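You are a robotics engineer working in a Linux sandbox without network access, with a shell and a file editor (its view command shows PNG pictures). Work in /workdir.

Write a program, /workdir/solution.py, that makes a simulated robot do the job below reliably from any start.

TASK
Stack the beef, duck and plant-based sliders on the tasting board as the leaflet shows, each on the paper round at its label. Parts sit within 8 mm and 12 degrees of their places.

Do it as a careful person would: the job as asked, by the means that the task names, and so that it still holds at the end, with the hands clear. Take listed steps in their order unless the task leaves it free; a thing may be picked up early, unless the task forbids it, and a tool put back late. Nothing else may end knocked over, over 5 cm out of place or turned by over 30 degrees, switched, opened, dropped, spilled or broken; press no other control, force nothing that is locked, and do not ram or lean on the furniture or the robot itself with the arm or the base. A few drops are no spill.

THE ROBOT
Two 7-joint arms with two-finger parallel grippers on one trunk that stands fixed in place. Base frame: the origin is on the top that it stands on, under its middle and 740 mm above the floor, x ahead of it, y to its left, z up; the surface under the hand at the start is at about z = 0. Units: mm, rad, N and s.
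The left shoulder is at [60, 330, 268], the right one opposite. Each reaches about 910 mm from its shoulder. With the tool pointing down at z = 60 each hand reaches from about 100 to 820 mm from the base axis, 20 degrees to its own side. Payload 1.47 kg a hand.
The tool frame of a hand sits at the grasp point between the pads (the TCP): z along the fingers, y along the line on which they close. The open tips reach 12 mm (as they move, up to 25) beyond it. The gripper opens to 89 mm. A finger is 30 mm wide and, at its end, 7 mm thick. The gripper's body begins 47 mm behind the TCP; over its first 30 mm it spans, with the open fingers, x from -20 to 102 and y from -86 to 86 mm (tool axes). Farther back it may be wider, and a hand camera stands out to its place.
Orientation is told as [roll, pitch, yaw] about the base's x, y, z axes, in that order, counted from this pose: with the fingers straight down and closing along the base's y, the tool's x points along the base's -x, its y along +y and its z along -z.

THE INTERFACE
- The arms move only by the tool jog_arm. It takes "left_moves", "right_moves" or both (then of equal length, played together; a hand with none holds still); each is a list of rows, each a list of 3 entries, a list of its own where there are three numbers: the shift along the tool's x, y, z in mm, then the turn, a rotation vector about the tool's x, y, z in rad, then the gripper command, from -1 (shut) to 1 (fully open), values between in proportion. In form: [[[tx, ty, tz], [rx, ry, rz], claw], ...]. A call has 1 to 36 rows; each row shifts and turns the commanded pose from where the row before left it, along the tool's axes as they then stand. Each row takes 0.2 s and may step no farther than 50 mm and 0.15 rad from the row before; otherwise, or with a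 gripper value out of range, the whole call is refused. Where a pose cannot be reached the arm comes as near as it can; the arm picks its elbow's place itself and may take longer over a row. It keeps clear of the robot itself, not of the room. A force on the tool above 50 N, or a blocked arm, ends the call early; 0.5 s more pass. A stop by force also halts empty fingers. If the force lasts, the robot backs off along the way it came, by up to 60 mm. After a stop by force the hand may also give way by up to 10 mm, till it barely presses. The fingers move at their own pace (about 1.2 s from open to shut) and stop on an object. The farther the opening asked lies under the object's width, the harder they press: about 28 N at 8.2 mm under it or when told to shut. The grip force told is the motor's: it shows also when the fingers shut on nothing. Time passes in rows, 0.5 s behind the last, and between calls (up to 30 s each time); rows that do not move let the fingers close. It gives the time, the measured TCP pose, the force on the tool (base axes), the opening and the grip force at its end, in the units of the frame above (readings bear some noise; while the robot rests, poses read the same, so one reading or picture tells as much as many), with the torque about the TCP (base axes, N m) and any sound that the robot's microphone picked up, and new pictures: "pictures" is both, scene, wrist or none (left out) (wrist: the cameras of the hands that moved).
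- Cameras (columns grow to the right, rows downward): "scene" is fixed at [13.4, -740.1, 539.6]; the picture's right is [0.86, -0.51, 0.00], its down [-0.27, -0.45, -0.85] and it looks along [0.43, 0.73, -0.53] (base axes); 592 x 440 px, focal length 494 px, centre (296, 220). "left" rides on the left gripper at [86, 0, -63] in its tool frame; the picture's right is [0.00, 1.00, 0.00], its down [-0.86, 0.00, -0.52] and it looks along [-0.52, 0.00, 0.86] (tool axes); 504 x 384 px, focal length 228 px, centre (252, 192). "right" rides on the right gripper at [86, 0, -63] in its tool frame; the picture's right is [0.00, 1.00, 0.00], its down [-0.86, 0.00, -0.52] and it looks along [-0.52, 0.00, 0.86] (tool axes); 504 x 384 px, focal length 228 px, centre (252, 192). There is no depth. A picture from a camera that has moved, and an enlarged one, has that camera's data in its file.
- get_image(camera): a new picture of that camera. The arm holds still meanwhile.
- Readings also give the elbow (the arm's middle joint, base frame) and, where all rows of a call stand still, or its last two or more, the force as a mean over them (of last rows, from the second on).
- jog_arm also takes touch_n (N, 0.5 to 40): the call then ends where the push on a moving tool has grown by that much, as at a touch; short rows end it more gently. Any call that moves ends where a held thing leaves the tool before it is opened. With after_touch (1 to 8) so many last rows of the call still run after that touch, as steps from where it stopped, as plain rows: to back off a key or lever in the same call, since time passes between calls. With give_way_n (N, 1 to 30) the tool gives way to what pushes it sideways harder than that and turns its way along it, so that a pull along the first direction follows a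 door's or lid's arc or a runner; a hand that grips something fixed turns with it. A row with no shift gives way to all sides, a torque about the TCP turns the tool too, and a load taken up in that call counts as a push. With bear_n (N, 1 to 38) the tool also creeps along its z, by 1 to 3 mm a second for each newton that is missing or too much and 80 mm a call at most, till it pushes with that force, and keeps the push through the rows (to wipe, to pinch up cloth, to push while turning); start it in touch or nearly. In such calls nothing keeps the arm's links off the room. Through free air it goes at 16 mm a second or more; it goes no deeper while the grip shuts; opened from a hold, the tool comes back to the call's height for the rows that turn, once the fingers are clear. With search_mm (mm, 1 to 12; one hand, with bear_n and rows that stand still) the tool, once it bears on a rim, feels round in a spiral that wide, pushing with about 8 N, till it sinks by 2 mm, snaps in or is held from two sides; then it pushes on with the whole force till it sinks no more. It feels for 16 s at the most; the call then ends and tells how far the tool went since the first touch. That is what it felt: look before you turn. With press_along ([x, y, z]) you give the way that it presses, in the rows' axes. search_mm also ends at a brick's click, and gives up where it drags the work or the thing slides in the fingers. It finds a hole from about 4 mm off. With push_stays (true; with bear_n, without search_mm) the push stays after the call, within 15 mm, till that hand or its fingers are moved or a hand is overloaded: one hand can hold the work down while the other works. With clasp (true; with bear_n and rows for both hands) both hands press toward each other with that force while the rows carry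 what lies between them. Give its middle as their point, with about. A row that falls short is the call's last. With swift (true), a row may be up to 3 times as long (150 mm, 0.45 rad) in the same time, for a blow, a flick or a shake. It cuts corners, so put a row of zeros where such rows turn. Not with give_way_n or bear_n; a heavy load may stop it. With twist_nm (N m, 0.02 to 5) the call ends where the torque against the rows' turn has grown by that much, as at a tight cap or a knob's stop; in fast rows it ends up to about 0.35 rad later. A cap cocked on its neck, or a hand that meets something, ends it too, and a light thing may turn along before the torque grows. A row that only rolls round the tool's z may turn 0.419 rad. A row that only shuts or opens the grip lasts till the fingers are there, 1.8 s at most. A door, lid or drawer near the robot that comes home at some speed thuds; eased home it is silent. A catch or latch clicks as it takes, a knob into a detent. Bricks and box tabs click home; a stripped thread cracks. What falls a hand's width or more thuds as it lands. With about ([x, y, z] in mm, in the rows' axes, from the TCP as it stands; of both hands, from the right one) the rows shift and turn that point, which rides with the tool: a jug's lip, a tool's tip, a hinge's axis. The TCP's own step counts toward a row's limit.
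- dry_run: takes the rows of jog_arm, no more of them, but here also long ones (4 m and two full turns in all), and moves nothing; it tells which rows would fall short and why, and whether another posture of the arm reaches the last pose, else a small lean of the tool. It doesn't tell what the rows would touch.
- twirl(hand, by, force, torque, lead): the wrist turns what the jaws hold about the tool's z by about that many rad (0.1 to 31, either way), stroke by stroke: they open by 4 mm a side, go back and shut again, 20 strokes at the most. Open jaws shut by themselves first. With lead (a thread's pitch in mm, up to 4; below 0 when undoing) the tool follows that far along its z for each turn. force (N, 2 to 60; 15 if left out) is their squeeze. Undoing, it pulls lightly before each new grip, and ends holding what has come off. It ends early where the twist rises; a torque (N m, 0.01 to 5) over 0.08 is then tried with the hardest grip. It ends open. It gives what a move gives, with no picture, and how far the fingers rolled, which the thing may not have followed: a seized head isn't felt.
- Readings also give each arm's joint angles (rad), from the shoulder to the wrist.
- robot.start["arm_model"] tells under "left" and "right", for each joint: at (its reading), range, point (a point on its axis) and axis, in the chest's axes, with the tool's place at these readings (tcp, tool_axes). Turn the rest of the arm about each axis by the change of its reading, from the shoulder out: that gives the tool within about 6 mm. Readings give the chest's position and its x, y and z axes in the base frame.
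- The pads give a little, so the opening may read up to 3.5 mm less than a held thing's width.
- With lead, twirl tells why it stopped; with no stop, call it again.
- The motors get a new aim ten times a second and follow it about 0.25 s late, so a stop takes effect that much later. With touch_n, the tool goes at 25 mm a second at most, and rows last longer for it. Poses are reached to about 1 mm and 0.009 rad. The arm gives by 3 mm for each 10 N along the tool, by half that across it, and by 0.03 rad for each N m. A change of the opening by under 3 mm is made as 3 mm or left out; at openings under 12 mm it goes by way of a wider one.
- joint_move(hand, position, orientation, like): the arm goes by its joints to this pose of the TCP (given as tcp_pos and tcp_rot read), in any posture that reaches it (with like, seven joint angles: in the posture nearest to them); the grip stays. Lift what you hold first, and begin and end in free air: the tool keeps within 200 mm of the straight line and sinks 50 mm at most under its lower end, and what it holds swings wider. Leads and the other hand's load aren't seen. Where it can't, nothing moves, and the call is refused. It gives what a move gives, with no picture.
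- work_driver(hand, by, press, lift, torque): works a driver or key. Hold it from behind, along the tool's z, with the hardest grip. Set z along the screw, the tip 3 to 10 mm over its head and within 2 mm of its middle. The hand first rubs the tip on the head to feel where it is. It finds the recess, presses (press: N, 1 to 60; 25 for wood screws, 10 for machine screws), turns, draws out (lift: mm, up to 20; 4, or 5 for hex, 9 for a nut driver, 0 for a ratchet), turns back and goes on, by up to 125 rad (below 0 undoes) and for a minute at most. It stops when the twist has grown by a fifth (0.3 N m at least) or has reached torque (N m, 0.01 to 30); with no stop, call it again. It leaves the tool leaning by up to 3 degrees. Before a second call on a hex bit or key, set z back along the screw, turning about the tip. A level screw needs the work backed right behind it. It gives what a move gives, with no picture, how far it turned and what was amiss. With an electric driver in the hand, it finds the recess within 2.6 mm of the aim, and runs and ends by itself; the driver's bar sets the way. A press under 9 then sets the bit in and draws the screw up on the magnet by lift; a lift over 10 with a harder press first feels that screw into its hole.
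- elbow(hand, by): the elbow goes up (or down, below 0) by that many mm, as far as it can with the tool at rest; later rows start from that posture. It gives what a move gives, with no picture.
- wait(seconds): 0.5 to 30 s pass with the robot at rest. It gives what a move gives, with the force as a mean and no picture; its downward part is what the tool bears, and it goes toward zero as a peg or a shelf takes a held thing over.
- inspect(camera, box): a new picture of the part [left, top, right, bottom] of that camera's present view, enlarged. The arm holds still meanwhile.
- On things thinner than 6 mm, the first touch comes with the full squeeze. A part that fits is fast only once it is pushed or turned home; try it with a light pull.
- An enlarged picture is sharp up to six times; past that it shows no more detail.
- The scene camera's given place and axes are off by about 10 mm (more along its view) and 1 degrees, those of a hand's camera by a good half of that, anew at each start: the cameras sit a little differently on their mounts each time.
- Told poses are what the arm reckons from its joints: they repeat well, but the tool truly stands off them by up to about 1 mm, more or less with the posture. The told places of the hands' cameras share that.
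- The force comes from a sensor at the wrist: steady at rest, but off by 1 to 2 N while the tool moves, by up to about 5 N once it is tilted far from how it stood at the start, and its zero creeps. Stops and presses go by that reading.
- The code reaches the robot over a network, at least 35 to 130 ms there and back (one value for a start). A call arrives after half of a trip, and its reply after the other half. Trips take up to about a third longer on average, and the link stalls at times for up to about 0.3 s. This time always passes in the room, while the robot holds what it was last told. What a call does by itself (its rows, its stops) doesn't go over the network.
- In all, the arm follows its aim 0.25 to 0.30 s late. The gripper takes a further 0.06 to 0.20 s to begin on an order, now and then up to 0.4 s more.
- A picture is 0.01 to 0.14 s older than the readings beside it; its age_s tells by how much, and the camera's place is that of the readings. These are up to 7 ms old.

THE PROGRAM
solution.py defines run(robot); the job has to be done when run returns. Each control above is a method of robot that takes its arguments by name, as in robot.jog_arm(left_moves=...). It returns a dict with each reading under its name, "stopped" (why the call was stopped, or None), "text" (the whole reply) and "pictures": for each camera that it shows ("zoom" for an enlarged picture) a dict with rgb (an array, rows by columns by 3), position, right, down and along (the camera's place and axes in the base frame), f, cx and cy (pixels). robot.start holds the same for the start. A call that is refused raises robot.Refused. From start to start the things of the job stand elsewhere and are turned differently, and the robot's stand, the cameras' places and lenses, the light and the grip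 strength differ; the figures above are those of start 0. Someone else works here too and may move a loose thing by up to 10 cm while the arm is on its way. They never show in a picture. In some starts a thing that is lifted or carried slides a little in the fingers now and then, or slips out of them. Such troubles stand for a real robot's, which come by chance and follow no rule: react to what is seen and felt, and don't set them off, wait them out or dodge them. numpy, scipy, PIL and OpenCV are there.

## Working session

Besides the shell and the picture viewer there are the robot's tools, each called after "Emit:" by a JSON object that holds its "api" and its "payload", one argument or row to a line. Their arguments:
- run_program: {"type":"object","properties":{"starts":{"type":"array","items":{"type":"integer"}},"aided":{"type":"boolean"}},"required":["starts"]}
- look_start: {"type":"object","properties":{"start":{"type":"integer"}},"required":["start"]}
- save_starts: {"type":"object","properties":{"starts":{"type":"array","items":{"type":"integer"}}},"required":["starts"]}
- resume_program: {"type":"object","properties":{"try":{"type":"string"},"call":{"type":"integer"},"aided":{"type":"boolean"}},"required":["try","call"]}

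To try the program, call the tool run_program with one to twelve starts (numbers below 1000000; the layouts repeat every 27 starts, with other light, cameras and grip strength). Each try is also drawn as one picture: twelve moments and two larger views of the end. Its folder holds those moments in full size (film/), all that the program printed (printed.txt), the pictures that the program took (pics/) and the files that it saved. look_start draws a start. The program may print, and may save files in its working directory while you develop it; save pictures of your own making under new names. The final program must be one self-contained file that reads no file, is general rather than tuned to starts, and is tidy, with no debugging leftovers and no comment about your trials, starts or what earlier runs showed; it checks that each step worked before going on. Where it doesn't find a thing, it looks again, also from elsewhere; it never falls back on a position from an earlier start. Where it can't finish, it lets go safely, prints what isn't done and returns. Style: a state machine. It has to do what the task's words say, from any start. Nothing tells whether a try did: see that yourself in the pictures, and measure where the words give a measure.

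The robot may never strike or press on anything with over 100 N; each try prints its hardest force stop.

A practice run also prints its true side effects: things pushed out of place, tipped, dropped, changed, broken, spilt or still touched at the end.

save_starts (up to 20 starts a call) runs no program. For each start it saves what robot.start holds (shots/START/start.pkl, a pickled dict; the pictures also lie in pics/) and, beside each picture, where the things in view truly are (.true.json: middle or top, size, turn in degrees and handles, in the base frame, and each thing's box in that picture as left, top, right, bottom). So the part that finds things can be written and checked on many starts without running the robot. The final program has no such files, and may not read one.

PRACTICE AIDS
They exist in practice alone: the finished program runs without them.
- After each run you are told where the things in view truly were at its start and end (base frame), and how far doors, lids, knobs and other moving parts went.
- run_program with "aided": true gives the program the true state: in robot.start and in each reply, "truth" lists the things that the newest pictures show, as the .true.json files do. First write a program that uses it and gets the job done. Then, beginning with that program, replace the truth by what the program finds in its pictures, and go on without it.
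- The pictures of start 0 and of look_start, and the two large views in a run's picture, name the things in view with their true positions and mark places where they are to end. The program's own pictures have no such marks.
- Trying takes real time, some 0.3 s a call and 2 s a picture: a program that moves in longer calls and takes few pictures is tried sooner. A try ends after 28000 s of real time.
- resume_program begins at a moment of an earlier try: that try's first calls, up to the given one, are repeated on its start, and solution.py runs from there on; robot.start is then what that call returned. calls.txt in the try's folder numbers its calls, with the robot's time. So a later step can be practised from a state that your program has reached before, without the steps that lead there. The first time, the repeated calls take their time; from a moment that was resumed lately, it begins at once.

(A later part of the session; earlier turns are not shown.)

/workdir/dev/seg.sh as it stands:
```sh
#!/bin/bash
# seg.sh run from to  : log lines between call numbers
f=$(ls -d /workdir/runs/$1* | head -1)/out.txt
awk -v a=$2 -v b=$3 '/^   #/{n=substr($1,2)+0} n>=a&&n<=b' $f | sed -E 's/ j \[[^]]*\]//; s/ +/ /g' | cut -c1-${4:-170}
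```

```bash
cd /workdir/dev; short() { ./seg.sh $1 $2 $3 400 | grep -v "wait\|look" | sed -e 's/ rot \[[^]]*\]//' -e 's/ F \[[^]]*\]//' -e 's/  */ /g' | cut -c1-130; }; echo 151; short 035_start151 86 92; short 035_start151 411 530 | grep "GRIP\|== \(carry\|grasp\)\|measured\|fit.*ttilt" | grep -v "moved \[ *-\?0\.. *-\?0\.. *0\. *\]" | head -40; echo; for d in ../runs/035_*; do grep "GRIP grasp" $d/out.txt | awk '{k=$3; if (pk!="" && ($4<=pu || k!=pk)) printf "%s:%s:%s ", substr(pk,1,2) substr(pk,5,1), pu, pf; pk=k; pu=$4; pf=$6} END {printf "%s:%s:%s\n", substr(pk,1,2) substr(pk,5,1), pu, pf}'; done
```

```text
151
 #86 jog_a l26 [352.6 45.1 62.1] w 55.1 ff 0.1 
 #87 jog_a l1 [351.4 45.4 64.6] w 55.1 ff 0.8 
 fit bun heel [352.5 44.3 45.4] tilt 0 yaw -36 score 0.70 moved [ 2.4 -1.5 1.4] err [ 0.5 -0.7 1.4] ttilt 0
 board [-0.5 0.8] yaw -0.0 score 0.32
== set_down t=132 ('duck', 0) bun heel
 #89 jog_a l3 [353. 45.3 51.1] w 55.1 ff 0.1 
 #90 jog_a l5 [352.9 45.4 50.6] w 55.1 ff 0.3 stopped in row 2 (left hand): the force on the tool changed by as much
 fit bun heel [341.3 51.3 24. ] tilt 0 yaw -36 score 0.59 moved [-10.6 5.6 0. ] err [-11.7 6.3 -6. ] ttilt 1
 #92 jog_a l2 [352.6 44.9 56.3] w 55.1 ff 0.2 
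 measured [421.5 -2.7 4.5] tilt 0 score 0.81 err [-0.5 -1.7 -0.5] ttilt 0
== grasp t=517 ('beef', 3) pickle slice
 GRIP grasp pickle_slice 0.5 39.3 0.1
 GRIP grasp pickle_slice 1.0 39.3 0.0
 GRIP grasp pickle_slice 1.5 38.5 0.3
 GRIP grasp pickle_slice 2.0 38.5 0.5
 GRIP grasp pickle_slice 2.5 37.7 0.6
 fit pickle slice [423.5 -2.8 22.7] tilt 0 yaw 0 score 0.67 moved [ 1.7 -0.5 -1.5] err [ 1.5 -0.8 -2.3] ttilt 0
== carry t=542 ('beef', 3) pickle slice
 fit pickle slice [356.4 141.7 72.9] tilt 0 yaw 12 score 0.02 moved [ 0.7 0.2 -1.4] err [-73.6 71.7 67.9] ttilt 0
 GRIP carry pickle_slice 2.5 37.2 0.1
 measured [429. 68.5 4.5] tilt 0 score 0.76 err [-1. -1.5 -0.5] ttilt 0
== grasp t=577 ('beef', 3) pickle slice
 GRIP grasp pickle_slice 0.5 39.3 0.0
 GRIP grasp pickle_slice 1.0 39.3 0.0
 GRIP grasp pickle_slice 1.5 38.7 0.8
 GRIP grasp pickle_slice 2.0 38.0 0.7
 GRIP grasp pickle_slice 2.5 36.4 1.7
 fit pickle slice [430.7 66.5 23.1] tilt 1 yaw -0 score 0.65 moved [ 1.7 -1.5 -1.4] err [ 0.7 -1.5 -1.9] ttilt 0
== carry t=603 ('beef', 3) pickle slice
 fit pickle slice [355. 140.6 70.7] tilt 1 yaw 12 score 0.02 moved [-0.4 0. -2.4] err [-84. 37.6 65.7] ttilt 180
 GRIP carry pickle_slice 2.5 35.6 0.1
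 measured [438.2 101.7 4.5] tilt 0 score 0.75 err [-0.8 -1.3 -0.5] ttilt 180
== grasp t=636 ('beef', 3) pickle slice
 fit pickle slice [438.2 102.4 4.5] tilt 0 yaw 0 score 0.81 moved [-1.6 -0.5 0. ] err [-0.8 -0.6 -0.5] ttilt 180
== grasp t=646 ('beef', 3) pickle slice

buh:1.0:0.4 buh:0.5:0.3 buh:2.0:0.4 buh:1.5:0.5 chd:1.0:0.9 du_:1.0:1.7 tot:1.5:1.3 chd:0.5:0.6 tot:1.0:0.8 tot:1.0:0.6 plt:2.0:1.2 pil:1.5:1.1 pil:2.5:0.6 pil:2.5:1.7 pil:1.5:0.4 onn:0.5:0.5 pil:1.5:1.0 buc:0.5:0.7 buc:0.5:0.4 buc:1.0:0.6
buh:1.0:0.3 buh:1.0:0.4 buh:2.5:0.5 tot:1.0:0.6 du_:0.5:0.8 chd:0.5:0.8 plt:1.0:0.7 tot:0.5:0.7 chd:0.5:1.0 pil:1.0:0.5 onn:1.0:0.4 pil:0.5:0.4 buc:0.5:0.6 buc:2.0:0.8 buc:1.5:0.9
buh:2.5:0.5 buh:0.5:0.5 buh:2.5:0.7 chd:1.0:1.0 du_:0.5:0.7 tot:1.0:0.8 chd:0.5:0.3 tot:0.5:0.7 tot:0.5:0.4 plt:1.5:0.9 pil:1.0:0.3 onn:1.0:0.6 pil:2.0:1.2 buc:1.0:0.5 buc:2.0:0.5 buc:1.0:0.5
buh:1.5:0.7 buh:0.5:0.4 buh:1.5:0.4 chd:1.0:1.9 du_:1.0:0.5 du_:2.5:1.5 tot:1.0:0.4 chd:0.5:0.4 tot:0.5:0.3 plt:0.5:1.1 pil:1.5:1.1 onn:1.0:0.6 pil:2.0:1.0 buc:3.5:1.1 buc:0.5:0.5 buc:2.0:1.0
buh:1.5:0.4 buh:2.0:0.5 buh:2.0:0.9 tot:2.0:1.2 du_:0.5:0.6 chd:0.5:0.9 plt:1.0:1.1 tot:1.5:0.5 chd:0.5:0.6 pil:1.0:0.4 onn:1.5:1.3 pil:1.0:0.6 pil:1.0:0.4 buc:1.0:0.7 buc:3.5:0.8 buc:1.0:1.0
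buh:1.5:0.7 buh:1.0:0.5 buh:3.0:1.1 chd:1.0:0.7 du_:0.5:0.6 tot:1.5:0.4 chd:1.0:1.4 tot:0.5:0.4 tot:0.5:0.1 tot:2.0:1.0 plt:0.5:1.1 pil:2.0:0.7 onn:2.0:1.1 pil:1.5:0.6 buc:0.5:0.4 buc:1.0:0.9 buc:2.5:1.1
buh:1.5:0.4 buh:0.5:0.4 buh:1.5:0.5 tot:1.5:1.1 du_:0.5:0.5 chd:0.5:0.5 plt:2.0:1.0 tot:0.5:0.4 tot:0.5:0.4 chd:0.5:0.4 pil:1.0:0.4 onn:1.0:0.4 pil:2.0:0.4 pil:2.0:0.6 buc:1.5:0.9 buc:2.0:1.1 buc:0.5:0.8
buh:2.5:0.4 buh:1.0:0.4 buh:2.0:0.5 chd:1.0:1.3 du_:1.0:0.6 tot:1.5:0.6 chd:0.5:0.3 tot:1.0:0.8 plt:2.5:1.3 pil:1.0:0.7 onn:1.5:1.2 pil:2.0:1.1 buc:0.5:0.5 buc:1.0:0.8 buc:1.5:0.6
```

```bash
cd /workdir/dev; short() { ./seg.sh $1 $2 $3 400 | grep -v "wait\|look\|GRIP" | sed -e 's/  */ /g' | cut -c1-135; }; short 035_start151 375 378 | tail -5; echo ...; short 035_start151 415 420 | tail -5; short 035_start151 438 441; echo ...; short 035_start151 467 471 | tail -5;  short 035_start151 489 492; echo ...; short 035_start151 518 530 | grep "jog_a r[0-9][0-9]* .*stopped\|plan"; grep -n "look" ../runs/035_start151/out.txt | awk '$2=="#390"||$2=="#440"||$2=="#491"||$2=="#439"||$2=="#490"||$2=="#441"{print}'; ls ../runs/035_start151/pics | sed -n '1,3p'
```

```text
== grasp t=462 ('beef', 3) pickle slice
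 plan [52.0, 4.29, 0.0, 4.19, 0.0]
 #376 jog_a r8 [ 409.5 -241.2 26.4] rot [-0.0, 0.0, -1.99] w 52.5 ff 0.0 F [-0.2 -0.2 0.5] stopped in row 8 (right hand): the force on 
 #377 jog_a r1 [ 407.8 -241.2 30.4] rot [0.0, 0.0, -2.0] w 52.5 ff 0.0 F [-0.2 -0.3 0.3] 
 #378 jog_a r1 [ 408.8 -241.3 30.4] rot [0.0, 0.0, -2.0] w 39.3 ff 0.1 F [-0.2 -0.4 0.3] 
...
== grasp t=517 ('beef', 3) pickle slice
 plan [52.0, 6.18, 0.07, 4.82, 0.07]
 #418 jog_a r8 [423.7 -2.7 23.5] rot [0.0, -0.07, -0.1] w 52.5 ff 0.1 F [-0.3 -0.6 1. ] stopped in row 8 (right hand): the force on the
 #419 jog_a r1 [422.5 -1.9 27.4] rot [-0.0, -0.08, -0.1] w 52.0 ff 0.1 F [-0.1 0.1 0.6] 
 #420 jog_a r1 [422.6 -1.9 27.1] rot [-0.0, -0.08, -0.1] w 39.3 ff 0.1 F [-0.4 -0.3 0.4] 
 #439 jog_a r3 [422.5 -2.2 47.3] rot [-0.0, -0.08, -0.1] w 37.7 ff 0.3 F [ 0. -0.7 0.1] 
 fit pickle slice [423.5 -2.8 22.7] tilt 0 yaw 0 score 0.67 moved [ 1.7 -0.5 -1.5] err [ 1.5 -0.8 -2.3] ttilt 0
== carry t=542 ('beef', 3) pickle slice
 #441 jog_a r17 [356. 140.7 97.4] rot [0.0, -0.07, -1.46] w 37.2 ff 0.0 F [-0.1 -0.3 0.2] 
...
== grasp t=577 ('beef', 3) pickle slice
 plan [52.0, 6.18, 0.0, 4.82, 0.0]
 #468 jog_a r8 [428. 68.2 22.6] rot [-0.0, 0.0, -0.1] w 52.5 ff 0.2 F [-0.2 -0.6 0.8] stopped in row 8 (right hand): the force on the t
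 #469 jog_a r1 [428.8 68. 26.6] rot [0.01, 0.0, -0.11] w 52.5 ff 0.0 F [-0.2 -0.3 0.2] 
 #470 jog_a r1 [428.8 67.9 26.5] rot [0.01, 0.0, -0.11] w 39.3 ff 0.0 F [-0.1 -0.3 0.2] 
 #490 jog_a r3 [429.2 67.9 46.5] rot [0.0, 0.0, -0.11] w 36.4 ff 1.1 F [-0.2 -0.4 0.2] 
 fit pickle slice [430.7 66.5 23.1] tilt 1 yaw -0 score 0.65 moved [ 1.7 -1.5 -1.4] err [ 0.7 -1.5 -1.9] ttilt 0
== carry t=603 ('beef', 3) pickle slice
 #492 jog_a r14 [355.3 140.3 95.1] rot [-0.0, 0.0, -1.47] w 35.6 ff 0.0 F [-0.2 -0.4 0.4] 
...
 plan [52.0, 5.86, 0.0, 4.71, 0.0]
 #519 jog_a r9 [438.7 101. 28.3] rot [0.01, -0.0, -0.42] w 51.5 ff 0.0 F [-0.6 -0.2 0.5] stopped in row 6 (right hand): the force on th
 plan [47.0, 4.08, -0.14, 4.08, -0.14]
 #528 jog_a r9 [440.5 104.6 39.3] rot [-0.0, 0.14, -2.2] w 46.3 ff 0.0 F [-0.4 -0.3 0.5] stopped in row 3 (right hand): the force on th
585:   #390 look 88
654:   #440 look 97
724:   #491 look 106
000_left.json
000_left.png
000_right.json
```

```bash
cd /workdir/dev; cat src/1_facts.py; cat src/4_arm.py
```

```text
"""Stack the beef, duck and plant-based sliders on the tasting board.

A state machine surveys the table with the hand cameras, calibrates them on the
board's paper rounds, and then builds the sliders layer by layer.  Each part is
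measured before the grasp, watched in the fingers and measured again on its
stack; one that has been moved or has slipped is looked for and taken anew.

Units are mm, rad and N, in the base frame unless said otherwise.
"""
from dataclasses import dataclass
from enum import Enum, auto
from itertools import combinations, permutations
from typing import NamedTuple

import cv2
import numpy as np
from scipy.ndimage import gaussian_filter1d, maximum_filter, maximum_filter1d
from scipy.optimize import least_squares
from scipy.spatial.transform import Rotation


# ---------------------------------------------------------------- the things

class Surface(NamedTuple):
    colour: tuple     # where white paper is (1, 1, 1)
    gloss: float      # how much white glare may lie on it


class Kind(NamedTuple):
    name: str
    width: float
    height: float
    top: Surface
    rings: tuple            # (radius, height) of the circles that bound the top's colour
    square: bool = False    # topped by a square of cheese, whose half side is that radius


HEEL = Kind("bun heel", 56, 16, Surface((.65, .575, .38), .04), ((27.1, 13.7),))
CROWN = Kind("bun crown", 56, 28, Surface((.55, .37, .15), .14),
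             ((27.5, 1.5), (28.4, 7), (27.5, 13), (24.5, 19), (17.5, 25), (8, 28)))
BEEF = Kind("cheddar beef patty", 56, 11, Surface((.64, .39, .045), .45),
            ((21.6, 10.8),), square=True)
DUCK = Kind("duck patty", 54, 13, Surface((.69, .676, .615), .25), ((21.9, 12.7),), square=True)
PLANT = Kind("plant-based patty", 55, 14, Surface((.34, .275, .17), .35),
             ((26.3, 1), (27.2, 7), (25.6, 12.5)))
TOMATO = Kind("tomato slice", 50, 10, Surface((.60, .145, .09), .45), ((24.4, 1.5), (24.5, 10)))
ONION = Kind("onion slice", 46, 9, Surface((.60, .53, .64), .45), ((21.4, 9),))
PICKLE = Kind("pickle slice", 40, 9, Surface((.45, .48, .18), .45), ((19.3, 9),))

# The leaflet: each slider's label colour and its layers from the bottom up.
SLIDERS = {
    "beef": ((.88, .58, .60), (HEEL, BEEF, BEEF, PICKLE, CROWN)),
    "duck": ((.95, .80, .53), (HEEL, DUCK, TOMATO, ONION, CROWN)),
    "plant": ((.47, .63, .48), (HEEL, TOMATO, PLANT, PICKLE, CROWN)),
}
ALL_PARTS = [kind for _, layers in SLIDERS.values() for kind in layers]
BUNS = (HEEL, CROWN)

BOARD_SIZE, BOARD_TOP = (290, 130), 16.0
WOOD = Surface((.45, .34, .29), .14)
ROUND_RADIUS = 36.1
ROUNDS = np.array([[-95.0, 14.0], [0.0, 14.0], [95.0, 14.0]])     # in the board's axes
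LABELS = np.array([[-95.0, -45.0], [0.0, -45.0], [95.0, -45.0]])
LABEL_SIZE = (66, 23)
BUN_PAN, FILLING_PAN = (280, 195), (280, 280)
PAN_FLOOR, PAN_RIM, RIM_WIDTH = 4.0, 11.0, 9.0
LEAFLET_FOOT, LEAFLET_SLOPE = 480.0, 0.33    # the leaflet leans back from about this x


# ------------------------------------------------------------------ geometry

def wrap(angle, period=2 * np.pi):
    return (angle + period / 2) % period - period / 2


def heading(angle):
    return np.stack([np.cos(angle), np.sin(angle)], axis=-1)


def distance(a, b):
    """Horizontal distance between two points."""
    return float(np.hypot(a[0] - b[0], a[1] - b[1]))


def at_height(xy, z):
    xy = np.asarray(xy, float)
    return np.concatenate([xy, np.broadcast_to(z, xy.shape[:-1])[..., None]], axis=-1)


def turned(xy, angle):
    c, s = np.cos(angle), np.sin(angle)
    return xy @ np.array([[c, s], [-s, c]])


def circle(count):
    return heading(np.arange(count) * 2 * np.pi / count)


def rectangle(size, count, reach=0.85):
    """Points along a rectangle's sides, short of the corners, and their normals."""
    normals = np.repeat(circle(4).round(), count, axis=0)
    along = np.tile(np.linspace(-reach, reach, count), 4)[:, None] * turned(normals, np.pi / 2)
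    return (normals + along) * size / 2, normals


def fingertip(opening):
    """How far the fingertips reach beyond the TCP."""
    return float(np.interp(opening, [30, 40, 50, 56, 65, 75, 89],
                           [25, 24.4, 23, 21.9, 20.2, 17.5, 12.4]))


@dataclass(eq=False)
class Slab:
    """A rectangular thing that lies flat: the board or a pan."""
    centre: np.ndarray
    yaw: float
    size: tuple

    def place(self, local):
        return self.centre + turned(local, self.yaw)

    def outside(self, xy):
        """Distance from the outline, below 0 within it."""
        over = np.abs(turned(xy - self.centre, -self.yaw)) - np.array(self.size) / 2
        return np.linalg.norm(np.maximum(over, 0), axis=-1) + np.minimum(over.max(axis=-1), 0)


WORK_AREA = Slab(np.array([270.0, 0.0]), 0.0, (480, 1600))    # between robot and leaflet


@dataclass(eq=False)
class Part:
    """A slider part; its state is its centre, its tilt about x and y, and its yaw."""
    kind: Kind
    state: np.ndarray
    score: float = 0.0

    @classmethod
    def lying(cls, kind, xy, floor, yaw=0.0):
        return cls(kind, np.array([*xy[:2], floor + kind.height / 2, 0, 0, yaw], float))

    @property
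    def centre(self):
        return self.state[:3]

    @property
    def yaw(self):
        return self.state[5]

    @property
    def tilt(self):
        return float(np.hypot(*self.state[3:5]))

    @property
    def bottom(self):
        return self.state[2] - self.kind.height / 2

    @property
    def top(self):
        return self.state[2] + self.kind.height / 2 + self.kind.width / 2 * np.sin(self.tilt)


def rotations(states):
    """Rotation matrices of an array of states."""
    tilt = Rotation.from_rotvec(at_height(states[:, 3:5], 0))
    return (tilt * Rotation.from_rotvec(states[:, 5:] * [0, 0, 1])).as_matrix()


# ------------------------------------------------------------------ the arms

FULL_OPENING = 89.0
WRIST_LENGTH = 247.0          # from the TCP up the tool's axis to the wrist
WRIST_REACH = (210.0, 698.0)  # of the wrist from the arm's own column
WRIST_TURN = 2.35             # of the hand, either way, from facing that column
COLUMN_RADIUS = 75.0
TIP_CLEARANCE = 1.9           # of the fingertips over what a gripped part lies on


class Pose(NamedTuple):
    """A place of the TCP.  The fingers lean toward the yaw; the camera is on the other side."""
    x: float
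    y: float
    z: float
    yaw: float
    lean: float = 0.0


def tool_axes(poses):
    poses = np.asarray(poses, float)
    angles = np.stack([0 * poses[..., 4], -poses[..., 4], poses[..., 3]], axis=-1)
    return Rotation.from_euler("xyz", angles).as_matrix() * [-1, 1, -1]


def hand_points(opening):
    """Points on the underside of the hand, in the tool's axes."""
    fingers = [(x, side * (opening / 2 + out), fingertip(opening) - up)
               for side in (1, -1) for x in np.linspace(-15, 15, 5)
               for out, up in ((0, 0), (7, 0), (11, 15), (16, 30), (22, 45), (40, 58))]
    body = [(x, y, -47) for x in (-20, 20) for y in np.linspace(-86, 86, 7)]
    camera = [(x, y, -47) for x in (50, 76, 102) for y in (-45, 0, 45)]
    return np.array(fingers + body + camera)


def poses_around(xy, level, yaw, lean, opening, slope=0.0):
    """Poses with the pads on either side of a point and the fingertips down to a plane.

    The plane has that level at the point, and rises toward the yaw by the angle slope.
    """
    yaw, lean, slope = np.broadcast_arrays(yaw, lean, slope)
    own = lean - slope
    ahead = np.clip(40 * own, -6, 6) - fingertip(opening) * np.sin(own)
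    up = fingertip(opening) * np.cos(own) + 15 * np.abs(np.sin(own))
    cos, sin = np.cos(slope), np.sin(slope)
    ahead, up = ahead * cos - up * sin, ahead * sin + up * cos
    position = at_height(xy[:2] + heading(yaw) * ahead[..., None], level + up)
    return np.concatenate([position, yaw[..., None], lean[..., None]], axis=-1)


def past_leaflet(poses, hand):
    """How far the hand may reach into the leaflet at each pose."""
    points = poses[:, None, :3] + hand @ tool_axes(poses).transpose(0, 2, 1)
    return (points[..., 0] - LEAFLET_FOOT - LEAFLET_SLOPE * points[..., 2]).max(axis=1)


class Arm:
    def __init__(self, robot, side):
        self.robot, self.side = robot, side
        self.sign = 1 if side == "left" else -1
        self.column = np.array(robot.start["arm_model"][side]["point"][0][:2])
        self.camera = Camera()
        self.reply = robot.start
        self.opening = FULL_OPENING
        self.parked = False

    def read(self, name):
        return self.reply[f"{self.side}_{name}"]

    @property
    def position(self):
        return np.array(self.read("tcp_pos"))

    @property
    def axes(self):
        return Rotation.from_euler("xyz", self.read("tcp_rot")).as_matrix() * [-1, 1, -1]

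    @property
    def pose(self):
        """The measured pose, its yaw counted as the wrist is wound."""
        _, pitch, yaw = self.read("tcp_rot")
        wound = self.bearing(self.position) + np.pi + self.sign * self.read("joint angles")[6]
        return Pose(*self.position, wound + wrap(yaw - wound), -pitch)

    def bearing(self, xy):
        return np.arctan2(xy[..., 1] - self.column[1], xy[..., 0] - self.column[0])

    def unwound(self, xy, yaw):
        """The same yaw, counted so that the wrist can turn to it at that place."""
        middle = self.bearing(xy) + np.pi
        return middle + wrap(yaw - middle)

    def wrists(self, poses):
        """Where the wrist is at each pose, from the arm's column."""
        return poses[:, :2] - WRIST_LENGTH * tool_axes(poses)[:, :2, 2] - self.column

    def within_reach(self, poses):
        """The nearest poses that are neither too close to the column nor too far from it."""
        wrists = self.wrists(poses)
        radii = np.linalg.norm(wrists, axis=1, keepdims=True)
        shifts = wrists * (np.clip(radii, *WRIST_REACH) / radii - 1)
        return np.c_[poses[:, :2] + shifts, poses[:, 2:]]

    def rows(self, path, step, turn):
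        """Rows that lead from the measured pose through a path."""
        rows, last, frame = [], np.array(self.pose), self.axes
        claw = 2 * self.opening / FULL_OPENING - 1
        for goal in np.array(path, float):
            change = goal - last
            length, angle = np.linalg.norm(change[:3]), np.linalg.norm(change[3:])
            count = int(max(length / step, angle / turn)) + 1
            for i in range(1, count + 1):
                after = tool_axes(last + change * i / count)
                rows.append([(change[:3] @ frame / count).tolist(),
                             Rotation.from_matrix(frame.T @ after).as_rotvec().tolist(), claw])
                frame = after
            last = goal
        return rows

    def jog(self, rows, **options):
        self.reply = self.robot.jog_arm(**{f"{self.side}_moves": rows}, **options)

    def move(self, path, step=45.0, **options):
        """Follow a path; True if the hand has got to its end."""
        self.parked = False
        rows = self.rows(path, step, 0.135)
        for first in range(0, len(rows), 36):
            self.jog(rows[first:first + 36], **options)
            if self.reply["stopped"]:
                return False
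        if 1.9 < self.off(path[-1]) < 8 and not options:
            self.jog(self.rows(path[-1:], step, 0.135))
        return self.off(path[-1]) < 3

    def off(self, pose):
        return float(np.linalg.norm(np.subtract(self.pose, pose) * [1, 1, 1, 40, 40]))

    def rise_to(self, z, step=20.0):
        return self.move([self.pose._replace(z=z)], step)

    def reaches(self, path):
        """Whether the arm could follow a path from where it is."""
        length = np.cumsum(np.linalg.norm(np.diff(path, axis=0) * [1, 1, 2, 120, 120], axis=1))
        marks = np.unique(np.searchsorted(length, np.linspace(0, length[-1], 26))) + 1
        try:
            rows = self.rows(path[np.minimum(marks, len(path) - 1)], 400, 1.2)
            return "short" not in self.robot.dry_run(**{f"{self.side}_moves": rows})["text"]
        except self.robot.Refused:
            return False

    @property
    def twisted(self):
        joints = self.read("joint angles")
        return max(abs(joints[2]), abs(joints[4])) > 0.5

    def straighten(self):
        """Bring the elbow back over the line to the hand, the hand staying in free air."""
        pose, joints = self.pose, self.read("joint angles")
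        bearing = self.bearing(self.position)
        like = [-self.sign * bearing, joints[1], 0, joints[3], 0, joints[5],
                self.sign * wrap(pose.yaw - bearing - np.pi)]
        try:
            self.reply = self.robot.joint_move(hand=self.side, position=self.read("tcp_pos"),
                                               orientation=self.read("tcp_rot"),
                                               like=[float(angle) for angle in like])
        except self.robot.Refused:
            self.reply = self.robot.elbow(hand=self.side, by=100)

    def open_to(self, opening):
        """Set the fingers; as they overshoot in small steps, those go by way of a wider opening."""
        if opening == self.opening:
            return
        detour = [max(opening, self.opening) + 5.5] if abs(opening - self.opening) < 4.5 else []
        for self.opening in detour + [opening]:
            self.jog([[[0, 0, 0], [0, 0, 0], 2 * self.opening / FULL_OPENING - 1]])
            for _ in range(4):
                if abs(self.read("grip_width") - self.opening) > 3:
                    self.pause()

    def pause(self):
        self.reply = self.robot.wait(seconds=0.5)

    def grip_force(self, count=3):
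        """The mean of so many readings of the grip force, with the fingers at rest."""
        readings = [(self.read("grip_width"), self.read("finger_force"))]
        for _ in range(count + 8):
            self.pause()
            readings = readings[1 - count:] + [(self.read("grip_width"), self.read("finger_force"))]
            if len(readings) == count and (np.ptp(readings, axis=0) < (0.7, 2.0)).all():
                break
        return float(np.mean(readings, axis=0)[1])

    def look(self):
        picture = self.robot.get_image(camera=self.side)["pictures"][self.side]
        return View(picture, self.camera, self.position, self.axes, self.read("grip_width"))


# ------------------------------------------------------------------ planning

class Plan(NamedTuple):
    """How the hand is turned to take a part and to set it down."""
    opening: float
    pick_yaw: float
    pick_lean: float
    put_yaw: float
    put_lean: float


def route(table, arm, start, goal, hand, clearance, stride, via=(), without=None):
    """A path that rises from a pose, keeps clear of all things and sinks to another."""
    start, goal = np.array(start), np.array(goal)
    corners = np.array([start[:2], *via, goal[:2]])
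    along = np.r_[0, np.cumsum(np.linalg.norm(np.diff(corners, axis=0), axis=1) + 1e-6)]
    count = int(max(along[-1] / stride, np.linalg.norm((goal - start)[3:]) / 0.12)) + 2
    shares = np.linspace(0, 1, count)
    path = start + shares[:, None] * (goal - start)
    path[:, :2] = np.transpose([np.interp(shares * along[-1], along, axis) for axis in corners.T])

    def clear_heights():
        need = table.lowest(path, hand, stride, without, DRIFT) + clearance
        apart = np.abs(np.arange(count)[:, None] - np.arange(count))
        return (maximum_filter1d(need, 3) - 0.7 * stride * apart).max(axis=1)

    line = path[:, 2].copy() if clearance > 20 else min(start[2], goal[2])
    path[:, 2] = np.maximum(line, clear_heights())
    past = past_leaflet(path, hand)
    path[:, 0] -= np.maximum(past - max(past[0], past[-1], 0), 0)
    path[1:-1] = arm.within_reach(path)[1:-1]
    path[:, 2] = np.maximum(line, clear_heights())
    return np.vstack([path, goal])


def carry_route(table, arm, start, goal, hand, stack, without=None):
    """The low way to a stack: straight, or else alongside the other stacks."""
    ways = [()]
    for side in (85, -85):
        beside = list(table.board.place(ROUNDS + [0, side]))
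        ways += [(beside[stack.index],)] + [(point, beside[stack.index]) for point in beside]

    def effort(path):
        strides = np.linalg.norm(np.diff(path[:, :2], axis=0), axis=1)
        return strides @ (1 + np.maximum(path[1:, 2] - BOARD_TOP - 40, 0) / 6)

    return min((route(table, arm, start, goal, hand, 13, 16, via, without) for via in ways),
               key=effort)


def awkwardness(table, arm, poses, opening, part):
    """How bad each pose is for holding a part; infinite where it won't do."""
    hand = hand_points(opening)
    turn = wrap(poses[:, 3] - arm.bearing(poses) - np.pi)
    points = poses[:, None, :2] + (hand @ tool_axes(poses).transpose(0, 2, 1))[..., :2]
    to_columns = np.hypot(points[..., 0] - arm.column[0],
                          np.abs(points[..., 1]) - abs(arm.column[1])).min(axis=1)
    blocked, close, near = (np.maximum(table.lowest(poses, hand, margin, part) - poses[:, 2], 0)
                            for margin in (1, 3.5, 7))
    cost = (0.1 * turn ** 2 + 25 * poses[:, 4] ** 2 + 2 * blocked
            + 0.4 * np.minimum(close, 8) + 0.1 * np.minimum(near, 8)
            + (np.maximum(past_leaflet(poses, hand) + 10, 0) / 20) ** 2
            + (np.maximum(COLUMN_RADIUS + 50 - to_columns, 0) / 25) ** 2)
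    possible = ((np.abs(turn) < WRIST_TURN) & (to_columns > COLUMN_RADIUS)
                & (np.linalg.norm(arm.within_reach(poses) - poses, axis=1) < 0.1)
                & (blocked < part.kind.height + 6))
    return np.where(possible, cost, np.inf)


def plans(table, arm, part, stack, shunned):
    """Distinct ways to bring a part to a stack, the best first."""
    kind, lean_step, yaw_step = part.kind, np.radians(4), np.radians(6)
    leans, yaws = np.arange(-7, 8) * lean_step, np.arange(60) * yaw_step

    def costs(xy, floor, opening, slope=0.0):
        poses = poses_around(xy, floor + TIP_CLEARANCE, yaws, leans[:, None], opening, slope)
        return awkwardness(table, arm, poses.reshape(-1, 5), opening, part).reshape(len(leans), -1)

    # The fingers close along a tilted part's level axis, and the lean then takes the tilt out.
    slopes = np.cross([*part.state[3:5], 0], at_height(heading(yaws), 0))[:, 2]
    bias = 60 * (heading(yaws) @ part.state[3:5]) ** 2
    bias += 2 * kind.square * wrap(yaws - part.yaw, np.pi / 2) ** 2
    for yaw in shunned:
        bias += 12 * np.exp(-(wrap(yaws - yaw, np.pi) / 0.45) ** 2)
    put_leans = np.clip(np.arange(len(leans))[:, None] - np.round(slopes / lean_step).astype(int),
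                        0, len(leans) - 1)
    pick_yaws, put_yaws = arm.unwound(part.centre, yaws), arm.unwound(stack.centre, yaws)
    turns = put_yaws - pick_yaws[:, None]
    askew = wrap(turns + part.yaw - table.board.yaw, np.pi / 2) * kind.square
    carrying = 0.05 * turns ** 2 + np.where(np.abs(askew) > 0.51 * yaw_step, np.inf, 0)
    putting = costs(stack.centre, stack.top, kind.width + 10)[put_leans] + carrying
    openings = (kind.width + 12, kind.width + 7)
    picking = [costs(part.centre, part.bottom, opening, slopes) + bias + extra
               for opening, extra in zip(openings, (0, 1))]
    total = np.array(picking)[..., None] + putting
    while np.isfinite(total.min()):
        gap, lean, pick, put = np.unravel_index(total.argmin(), total.shape)
        yield Plan(openings[gap], pick_yaws[pick], leans[lean],
                   put_yaws[put] - askew[pick, put], leans[put_leans[lean, pick]])
        alike = np.hypot((pick_yaws - pick_yaws[pick])[:, None], put_yaws - put_yaws[put]) < 0.7
        total[:, max(lean - 1, 0):lean + 2, alike] = np.inf
        total[:, :, alike] += 0.5
```

```bash
cd /workdir/dev; cat src/5_job.py
```

```text
# ---------------------------------------------------------- the state machine

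class State(Enum):
    SURVEY = auto()      # sweep the table with both cameras and find the board
    CALIBRATE = auto()   # fit the cameras, read the labels, find the parts and pans
    CHOOSE = auto()      # pick the next layer and a part for it
    SEARCH = auto()      # look for a part that is not where it was
    APPROACH = auto()    # plan the move and line the fingers up on the part
    GRASP = auto()       # reach down, squeeze lightly, lift
    CARRY = auto()       # take the part over its stack
    SET_DOWN = auto()    # lower it, centre it, let go
    CHECK = auto()       # measure it on the stack
    REVIEW = auto()      # measure the tops of all stacks
    END = auto()


PLACED_WITHIN = 4.5      # a part farther from its place is set again
KEPT_WITHIN = 6.0        # the same, for one that was in its place before
SQUEEZES = np.arange(0.5, 6.1, 0.5)   # how far under a part's width the fingers close, in turn
GRIP_FELT = 0.3          # the mean grip force from which a part is held
GRIP_EMPTY = 0.16        # the most that empty fingers show as a long mean
TRIES_PER_PART = 10
SURVEY_LINES = (300, 380, 270)  # the x of one sweep after the other
HOVER = 50.0             # of the fingertips over a part's underside, to look at it


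class Job:
    def __init__(self, robot):
        self.robot = robot
        self.arms = [Arm(robot, "left"), Arm(robot, "right")]
        self.table = Table()
        self.views, self.surveys = [], 0
        self.stack = self.part = self.plan = None
        self.grip = None          # the held part's state in the tool's axes
        self.sag = 0.0            # how far it has slid down in the fingers
        self.view = None          # the latest view of it there
        self.shaken = False       # whether something has fallen since the stacks were measured
        self.trail = []           # places where a lost part may be
        self.shunned = []         # yaws at which the fingers were blocked
        self.slips = 0            # how often the part has left the fingers
        self.tries = {}

    def run(self):
        steps = {State.SURVEY: self.survey, State.CALIBRATE: self.calibrate,
                 State.CHOOSE: self.choose, State.SEARCH: self.search,
                 State.APPROACH: self.approach, State.GRASP: self.grasp,
                 State.CARRY: self.carry, State.SET_DOWN: self.set_down,
                 State.CHECK: self.check, State.REVIEW: self.review}
        state = State.SURVEY
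        try:
            while state is not State.END:
                state = steps[state]()
        except (self.robot.Refused, ValueError) as error:
            print(f"Stopped in state {state.name}: {error}")
        self.let_go()
        for arm in self.arms:
            self.park(arm)
        self.report()

    def report(self):
        built = {stack.name: stack.built for stack in self.table.stacks}
        for name, (_, layers) in SLIDERS.items():
            lacking = ", ".join(kind.name for kind in layers[built.get(name, 0):])
            print(f"The {name} slider " + (f"is not done. It lacks: {lacking}." if lacking
                                           else "is stacked."))

    # ---- moving the empty hand

    def free_route(self, arm, goal):
        return route(self.table, arm, arm.pose, goal, hand_points(arm.opening), 24, 40)

    def travel(self, arm, goal):
        """Take the empty hand to a pose; True if it got there."""
        if arm.move(self.free_route(arm, goal)):
            return True
        self.straighten(arm)
        return arm.move(self.free_route(arm, goal))

    def straighten(self, arm):
        """Rise into free air and take the twist out of the arm."""
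        pose = arm.pose._replace(z=max(arm.pose.z, 190))
        clear = arm.within_reach(np.array([pose._replace(x=min(pose.x, 400), lean=0)]))[0]
        arm.move([pose, clear], step=30)
        arm.straighten()

    def park(self, arm):
        if not arm.parked:
            xy = arm.column + 400 * heading(0.9 * arm.sign)
            self.travel(arm, Pose(*xy, 260, arm.unwound(xy, 2.6 * arm.sign)))
            arm.parked = True

    def use(self, arm):
        """Make an arm the working one, with the other out of its way."""
        for other in self.arms:
            if other is not arm:
                self.park(other)
        self.arm = arm
        arm.pause()

    def arms_by_nearness(self, xy):
        return sorted(self.arms, key=lambda arm: distance(arm.column, xy))

    def turn_to(self, xy):
        """Change arms if the working one is too far from a place."""
        if distance(self.arm.column, xy) > 660:
            self.use(self.arms_by_nearness(xy)[0])

    def look_from(self, xy, z, yaw):
        """A view with the working hand as near to a pose as it can safely get."""
        arm = self.arm
        pose = np.array([Pose(xy[0], xy[1], z, arm.unwound(xy, yaw))])
        pose[:, 0] -= np.maximum(past_leaflet(pose, hand_points(arm.opening)) + 10, 0)
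        self.travel(arm, arm.within_reach(pose)[0])
        return arm.look()

    def look_around(self, xy, stations):
        """Views of a place from (height, turn of the hand from the arm's line) stations."""
        arm = self.arm
        yaws = [arm.bearing(xy) + np.pi + arm.sign * turn for _, turn in stations]
        order = list(zip(stations, yaws))
        if abs(yaws[-1] - arm.pose.yaw) < abs(yaws[0] - arm.pose.yaw):
            order.reverse()
        return [self.look_from(xy, z, yaw) for (z, _), yaw in order]

    def sweep(self, x):
        """Views of the whole table, from a line across it."""
        views = []
        for arm in sorted(self.arms, key=lambda arm: arm is not self.arm):
            self.use(arm)
            for y in sorted((-80, 110, 300, 480), reverse=arm.parked):
                views.append(self.look_from(np.array([x, y * arm.sign]), 250, arm.sign * np.pi / 2))
        return views

    # ---- states

    def survey(self):
        self.views += self.sweep(SURVEY_LINES[self.surveys])
        self.surveys += 1
        self.table.board = find_board(self.views)
        return State.CALIBRATE if self.table.board else self.survey_again()

    def survey_again(self):
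        if self.surveys < len(SURVEY_LINES):
            return State.SURVEY
        print("The board with its labels was not found.")
        return State.END

    def calibrate(self):
        table = self.table
        for arm in sorted(self.arms, key=lambda arm: arm is not self.arm):
            self.use(arm)
            self.views += self.look_around(table.board.centre,
                                           ((170, -2.1), (115, -0.9), (200, 0.3), (130, 1.5)))
        misfit, counts = calibrate(self.views, table.board)
        names = read_labels(self.views, table.board) if misfit < 0.6 and min(counts) >= 7 else None
        if not names:
            self.views = []
            return self.survey_again()
        table.stacks = [Stack(name, table.board, index) for index, name in enumerate(names)]
        table.loose = find_parts(self.views, ALL_PARTS)
        for size, buns in ((BUN_PAN, True), (FILLING_PAN, False)):
            parts = [part for part in table.loose if (part.kind in BUNS) == buns]
            if len(parts) >= 4:
                table.pans.append(fit_pan(self.views, parts, size))
        return State.CHOOSE

    def choose(self):
        table = self.table
        if self.stack is None:
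            in_work = [stack for stack in table.stacks if stack.in_work]
            if not in_work:
                return State.REVIEW
            layer = min(stack.built for stack in in_work)
            due = [stack for stack in in_work if stack.built == layer]
            column = self.arms[due[0].layers[layer] not in BUNS].column
            self.stack = max(due, key=lambda stack: distance(stack.centre, column))
        stack = self.stack
        kind, task = stack.layers[stack.built], (stack, stack.built)
        self.tries[task] = self.tries.get(task, 0) + 1
        if self.tries[task] > TRIES_PER_PART:
            return self.give_up(f"The {kind.name} could not be put in its place.")
        if self.part not in table.loose:
            spare = [part for part in table.loose if part.kind is kind]
            if self.trail or not spare:
                return State.SEARCH
            self.part = min(spare, key=lambda part: distance(part.centre, stack.centre))
        if stack.holds(self.part, stack.built, PLACED_WITHIN):
            table.loose.remove(self.part)
            return self.advance()
        return State.APPROACH

    def advance(self):
        """The part lies on its stack."""
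        self.stack.built += 1
        return self.move_on()

    def give_up(self, trouble):
        """Leave this slider as it is; the others can still be finished."""
        print(trouble)
        self.stack.given_up = True
        return self.move_on()

    def move_on(self):
        self.stack = self.part = None
        self.trail, self.shunned, self.slips = [], [], 0
        return State.REVIEW if self.shaken else State.CHOOSE

    def lose(self, *places):
        """Strike the part from the record and note where to look for it."""
        if self.part in self.table.loose:
            self.table.loose.remove(self.part)
        self.part, self.grip = None, None
        self.trail = gather([np.array(place[:2]) for place in places], 120)
        return State.CHOOSE

    def search(self):
        table, kind = self.table, self.stack.layers[self.stack.built]
        trail, self.trail = self.trail, []
        for views in self.lookouts(trail):
            for stray in table.strays(views, kind)[:3]:
                self.turn_to(stray.centre)
                z = max(stray.top + 75, 130)
                near = self.look_around(stray.centre[:2], ((z, -1.4), (z, 0), (z, 1.4)))
                part = table.measure(near, stray, shift=4)
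                if part.score > SEEN and not table.knows(near, part):
                    table.loose.append(part)
                    self.part = part
                    return State.CHOOSE
        if any(part.kind is kind for part in table.loose):
            return State.CHOOSE
        return self.give_up(f"The {kind.name} was not found.")

    def lookouts(self, trail):
        """Sets of views that cover ever more of the table."""
        for place in trail:
            yield self.look_around(place, ((200, -1.0), (200, 1.0)))
        yield self.sweep(300)
        yield self.sweep(390) + self.sweep(200)

    def pick_pose(self, plan, level, opening=None):
        return Pose(*poses_around(self.part.centre, level, plan.pick_yaw, plan.pick_lean,
                                  opening or plan.opening, plan.pick_lean - plan.put_lean))

    def put_pose(self, plan, level):
        return Pose(*poses_around(self.stack.centre, level, plan.put_yaw, plan.put_lean,
                                  self.part.kind.width))

    def make_plan(self):
        """Choose an arm and a plan that it can follow from where it is."""
        part, stack = self.part, self.stack
        for arm in self.arms_by_nearness((part.centre[:2] + stack.centre) / 2
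                                         + [0, 200 if part.kind in BUNS else -200]):
            self.use(arm)
            for straightened in (False, True):
                if arm.twisted or straightened:
                    self.straighten(arm)
                options = plans(self.table, arm, part, stack, self.shunned)
                for _, plan in zip(range(12 if straightened else 3), options):
                    pick = self.pick_pose(plan, part.bottom)
                    path = np.vstack([
                        self.free_route(arm, self.pick_pose(plan, part.bottom + HOVER)), pick,
                        carry_route(self.table, arm, pick, self.put_pose(plan, stack.top),
                                    hand_points(part.kind.width), stack, part)])
                    if arm.reaches(path):
                        return plan
        return None

    def approach(self):
        table, part = self.table, self.part
        self.plan = plan = self.make_plan()
        if not plan:
            return self.give_up(f"No way was found to take the {part.kind.name}.")
        arm, planned = self.arm, part.centre.copy()
        arm.open_to(plan.opening)
        if not self.travel(arm, self.pick_pose(plan, part.bottom + HOVER)):
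            self.shunned.append(plan.pick_yaw)
            return State.CHOOSE
        view = arm.look()
        seen = table.follow(view, part)
        for other in table.loose:
            if other is not part and distance(other.centre, planned) < 130 \
                    and best_views([view], other.centre, 1):
                table.follow(view, other)
        for _ in range(6):
            if not seen:
                self.shunned.append(plan.pick_yaw)
                return self.lose(part.centre)
            if distance(part.centre, planned) > 8:
                return self.watch()
            ready = self.pick_pose(plan, part.top + 6)
            floor = table.lowest(np.array([ready]), hand_points(plan.opening), 2)[0]
            ready = ready._replace(z=max(ready.z, floor + 3))
            if not arm.move([ready._replace(z=max(arm.pose.z, ready.z)), ready], step=20):
                break
            before = part.centre.copy()
            seen = table.follow(arm.look(), part)
            if seen and distance(part.centre, before) < 2:
                return State.GRASP
        self.shunned.append(plan.pick_yaw)
        return State.CHOOSE

    def watch(self):
        """The part has been moved: see where it has come to lie before planning anew."""
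        self.arm.rise_to(max(self.arm.pose.z, self.part.top + 90))
        for _ in range(8):
            before = self.part.centre.copy()
            if not self.table.follow(self.arm.look(), self.part):
                return self.lose(before)
            if distance(self.part.centre, before) < 1.5:
                break
        return State.CHOOSE

    def grasp(self):
        table, arm, part, plan = self.table, self.arm, self.part, self.plan
        kind, ready = part.kind, arm.pose
        on_hard_floor = part.tilt == 0 and part.bottom <= BOARD_TOP
        goal = self.pick_pose(plan, part.bottom - 3 * on_hard_floor)
        if arm.off(goal._replace(z=ready.z)) > 1.9:
            arm.move([goal._replace(z=ready.z)])
        arm.move([goal], step=2.2, touch_n=2)
        level = arm.pose.z - self.pick_pose(plan, 0).z
        if level > part.bottom + min(kind.height - 6, 7):
            self.shunned.append(plan.pick_yaw)
            arm.rise_to(ready.z + 30)
            return State.CHOOSE
        if on_hard_floor:
            level = max(level, part.bottom - 1)
            if level < part.bottom + 2:
                part.state[2] += level - part.bottom
        closed = self.pick_pose(plan, level + TIP_CLEARANCE, kind.width - 3)
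        arm.move([goal._replace(z=closed.z)], step=5)
        if not self.squeeze(kind):
            arm.open_to(plan.opening)
            arm.rise_to(ready.z + 30)
            return self.lose(part.centre)
        table.loose.remove(part)
        self.take_note(part)
        self.trail = [part.centre.copy()]
        lifted = arm.pose._replace(z=arm.pose.z + 20)
        for _ in range(2):
            if arm.move([lifted], step=10):
                break
        return State.CARRY if self.still_held() else self.dropped()

    def squeeze(self, kind):
        """Close a little farther each time until the part is felt; False if it never is.

        Fingers that run deep into soft food jolt and crush it, so only a part that has
        slipped is given a further step or two.
        """
        felt = 0
        for under in SQUEEZES:
            self.arm.open_to(kind.width - under)
            felt += self.arm.grip_force() > GRIP_FELT
            if felt > min(self.slips, 2):
                break
        return felt > 0

    def take_note(self, part):
        """Remember how a part sits in the fingers."""
        axes = self.arm.axes
        self.grip = ((part.centre - self.arm.position) @ axes,
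                     axes.T @ rotations(part.state[None])[0])

    def held(self, pose=None):
        """Where the held part is, or would be at a pose, if it has not slid."""
        pose = self.arm.pose if pose is None else pose
        axes = tool_axes(pose)
        frame = axes @ self.grip[1]
        tilt = np.cross([0, 0, 1], frame[:, 2])[:2]
        yaw = np.arctan2(frame[1, 0] - frame[0, 1], frame[0, 0] + frame[1, 1])
        return Part(self.part.kind, np.r_[pose[:3] + axes @ self.grip[0], tilt, yaw])

    def still_held(self):
        """Feel and look between the fingers; the part may have slid in them or out of them."""
        self.view = self.arm.look()
        expected = self.held()
        part = fit_part([self.view], expected, shift=1, rise=3.5)
        seen = part.score > SEEN and distance(part.centre, expected.centre) < 4
        self.sag = float(np.clip(expected.bottom - part.bottom, 0, 9)) if seen else 6.0
        return (self.arm.read("finger_force") > 2 * GRIP_FELT
                or seen and part.score > SEEN + 0.15 and self.sag < 5
                or self.arm.grip_force(count=8) > GRIP_EMPTY)

    def dropped(self):
        """The fingers are empty: get clear, then see to the stacks and look for the part."""
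        arm = self.arm
        here, self.shaken = arm.position, True
        self.slips += 1
        arm.rise_to(here[2] + 40)
        arm.open_to(self.plan.opening)
        return self.lose(here, (here + self.trail[0]) / 2, *self.trail)

    def loaded_hand(self):
        kind = self.part.kind
        rim = at_height(kind.width / 2 * circle(12), -kind.height / 2 - self.sag)
        return np.vstack([hand_points(kind.width), self.grip[0] + rim @ self.grip[1].T])

    def resting_pose(self):
        """The pose at which the held part rests on the stack, centred and square to the board."""
        pose = np.array(self.put_pose(self.plan, self.stack.top))
        ideal = self.stack.part(self.stack.built)
        if ideal.kind.square:
            pose[3] += wrap(ideal.yaw - self.held(pose).yaw, np.pi / 2)
        pose[:3] += ideal.centre - self.held(pose).centre
        return Pose(*pose)

    def carry(self):
        arm, board_checked = self.arm, False
        for attempt in range(4):
            rest = self.resting_pose()
            goal = rest._replace(z=rest.z + 14 + self.sag)
            arrived = arm.move(carry_route(self.table, arm, arm.pose, goal, self.loaded_hand(),
                                           self.stack), step=22)
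            if not self.still_held():
                return self.dropped()
            if arrived and (board_checked or self.follow_board([self.view])):
                return State.SET_DOWN
            board_checked |= arrived
            if not arrived and attempt:
                self.straighten(arm)
        self.let_go()
        self.shunned.append(self.plan.pick_yaw)
        return self.lose(*self.trail)

    def follow_board(self, views):
        """True if the views show the board in its place; if not, it is looked for."""
        board = self.table.board
        found, score = fit_board(views, board, 3)
        if score > BOARD_SEEN and distance(found.centre, board.centre) < 3.5:
            return True
        views = self.look_around(board.centre, ((170, -0.7), (170, 0.7)))
        found, score = refind_board(views, board)
        if score > BOARD_SEEN and np.abs(found.place(ROUNDS) - board.place(ROUNDS)).max() > 2.5:
            board.centre, board.yaw = found.centre, found.yaw
        return False

    def set_down(self):
        arm, stack, kind = self.arm, self.stack, self.part.kind
        rest = self.resting_pose()
        for _ in range(3):
            above = rest._replace(z=rest.z + 6 + self.sag)
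            arm.move([above._replace(z=max(above.z, arm.pose.z)), above], step=10)
            arm.move([rest], step=1.6, touch_n=2)
            expected = self.held()
            guess = Part.lying(kind, expected.centre, stack.top, expected.yaw)
            part = fit_part([arm.look()], guess, shift=3)
            if part.score < SEEN - 0.1:
                break
            along = heading(rest.yaw)    # the only way in which the pads let it shift
            slid = (part.centre - expected.centre)[:2] @ along
            part.state[:2] = expected.centre[:2] + 0.7 * slid * along    # one view is not exact
            if stack.holds(part, stack.built, 2.4):
                break
            self.take_note(part)
            self.sag = 0.0
            rest = self.resting_pose()
            arm.rise_to(arm.pose.z + 5, step=5)
        arm.open_to(kind.width + 10)
        self.grip = None
        arm.rise_to(arm.pose.z + HOVER, step=15)
        return State.CHECK

    def check(self):
        stack = self.stack
        part = fit_part([self.arm.look()], stack.part(stack.built))
        if not stack.holds(part, stack.built, PLACED_WITHIN):
            return self.lose(stack.centre, *self.trail)
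        return self.advance()

    def review(self):
        table = self.table
        self.shaken = False
        begun = [stack for stack in table.stacks if stack.built and not stack.given_up]
        for stack in sorted(begun, key=lambda stack: distance(stack.centre, self.arm.position)):
            self.turn_to(stack.centre)
            z = stack.top + 75
            views = self.look_around(stack.centre, ((z, -0.8), (z, 0.8)))
            self.follow_board(views)
            part = fit_part(views, stack.part(stack.built - 1), shift=4, rise=3, tilt=0.05)
            if not stack.holds(part, stack.built - 1, KEPT_WITHIN):
                stack.built -= 1
                self.stack, self.shaken = stack, True
                return self.lose(stack.centre)
        return State.CHOOSE if any(stack.in_work for stack in table.stacks) else State.END

    def let_go(self):
        """Set a part that is still held down where it was taken from."""
        if self.grip is None:
            return
        arm = self.arm
        pose = np.array([arm.pose._replace(x=self.trail[0][0], y=self.trail[0][1])])
        pose[:, 2] = self.table.lowest(pose, self.loaded_hand(), 0) + 12
        arm.move(route(self.table, arm, arm.pose, pose[0], self.loaded_hand(), 13, 16), step=22)
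        arm.move([arm.pose._replace(z=arm.pose.z - 40)], step=2, touch_n=2)
        arm.open_to(self.part.kind.width + 10)
        self.grip = None
        arm.rise_to(arm.pose.z + HOVER)


def run(robot):
    Job(robot).run()
```

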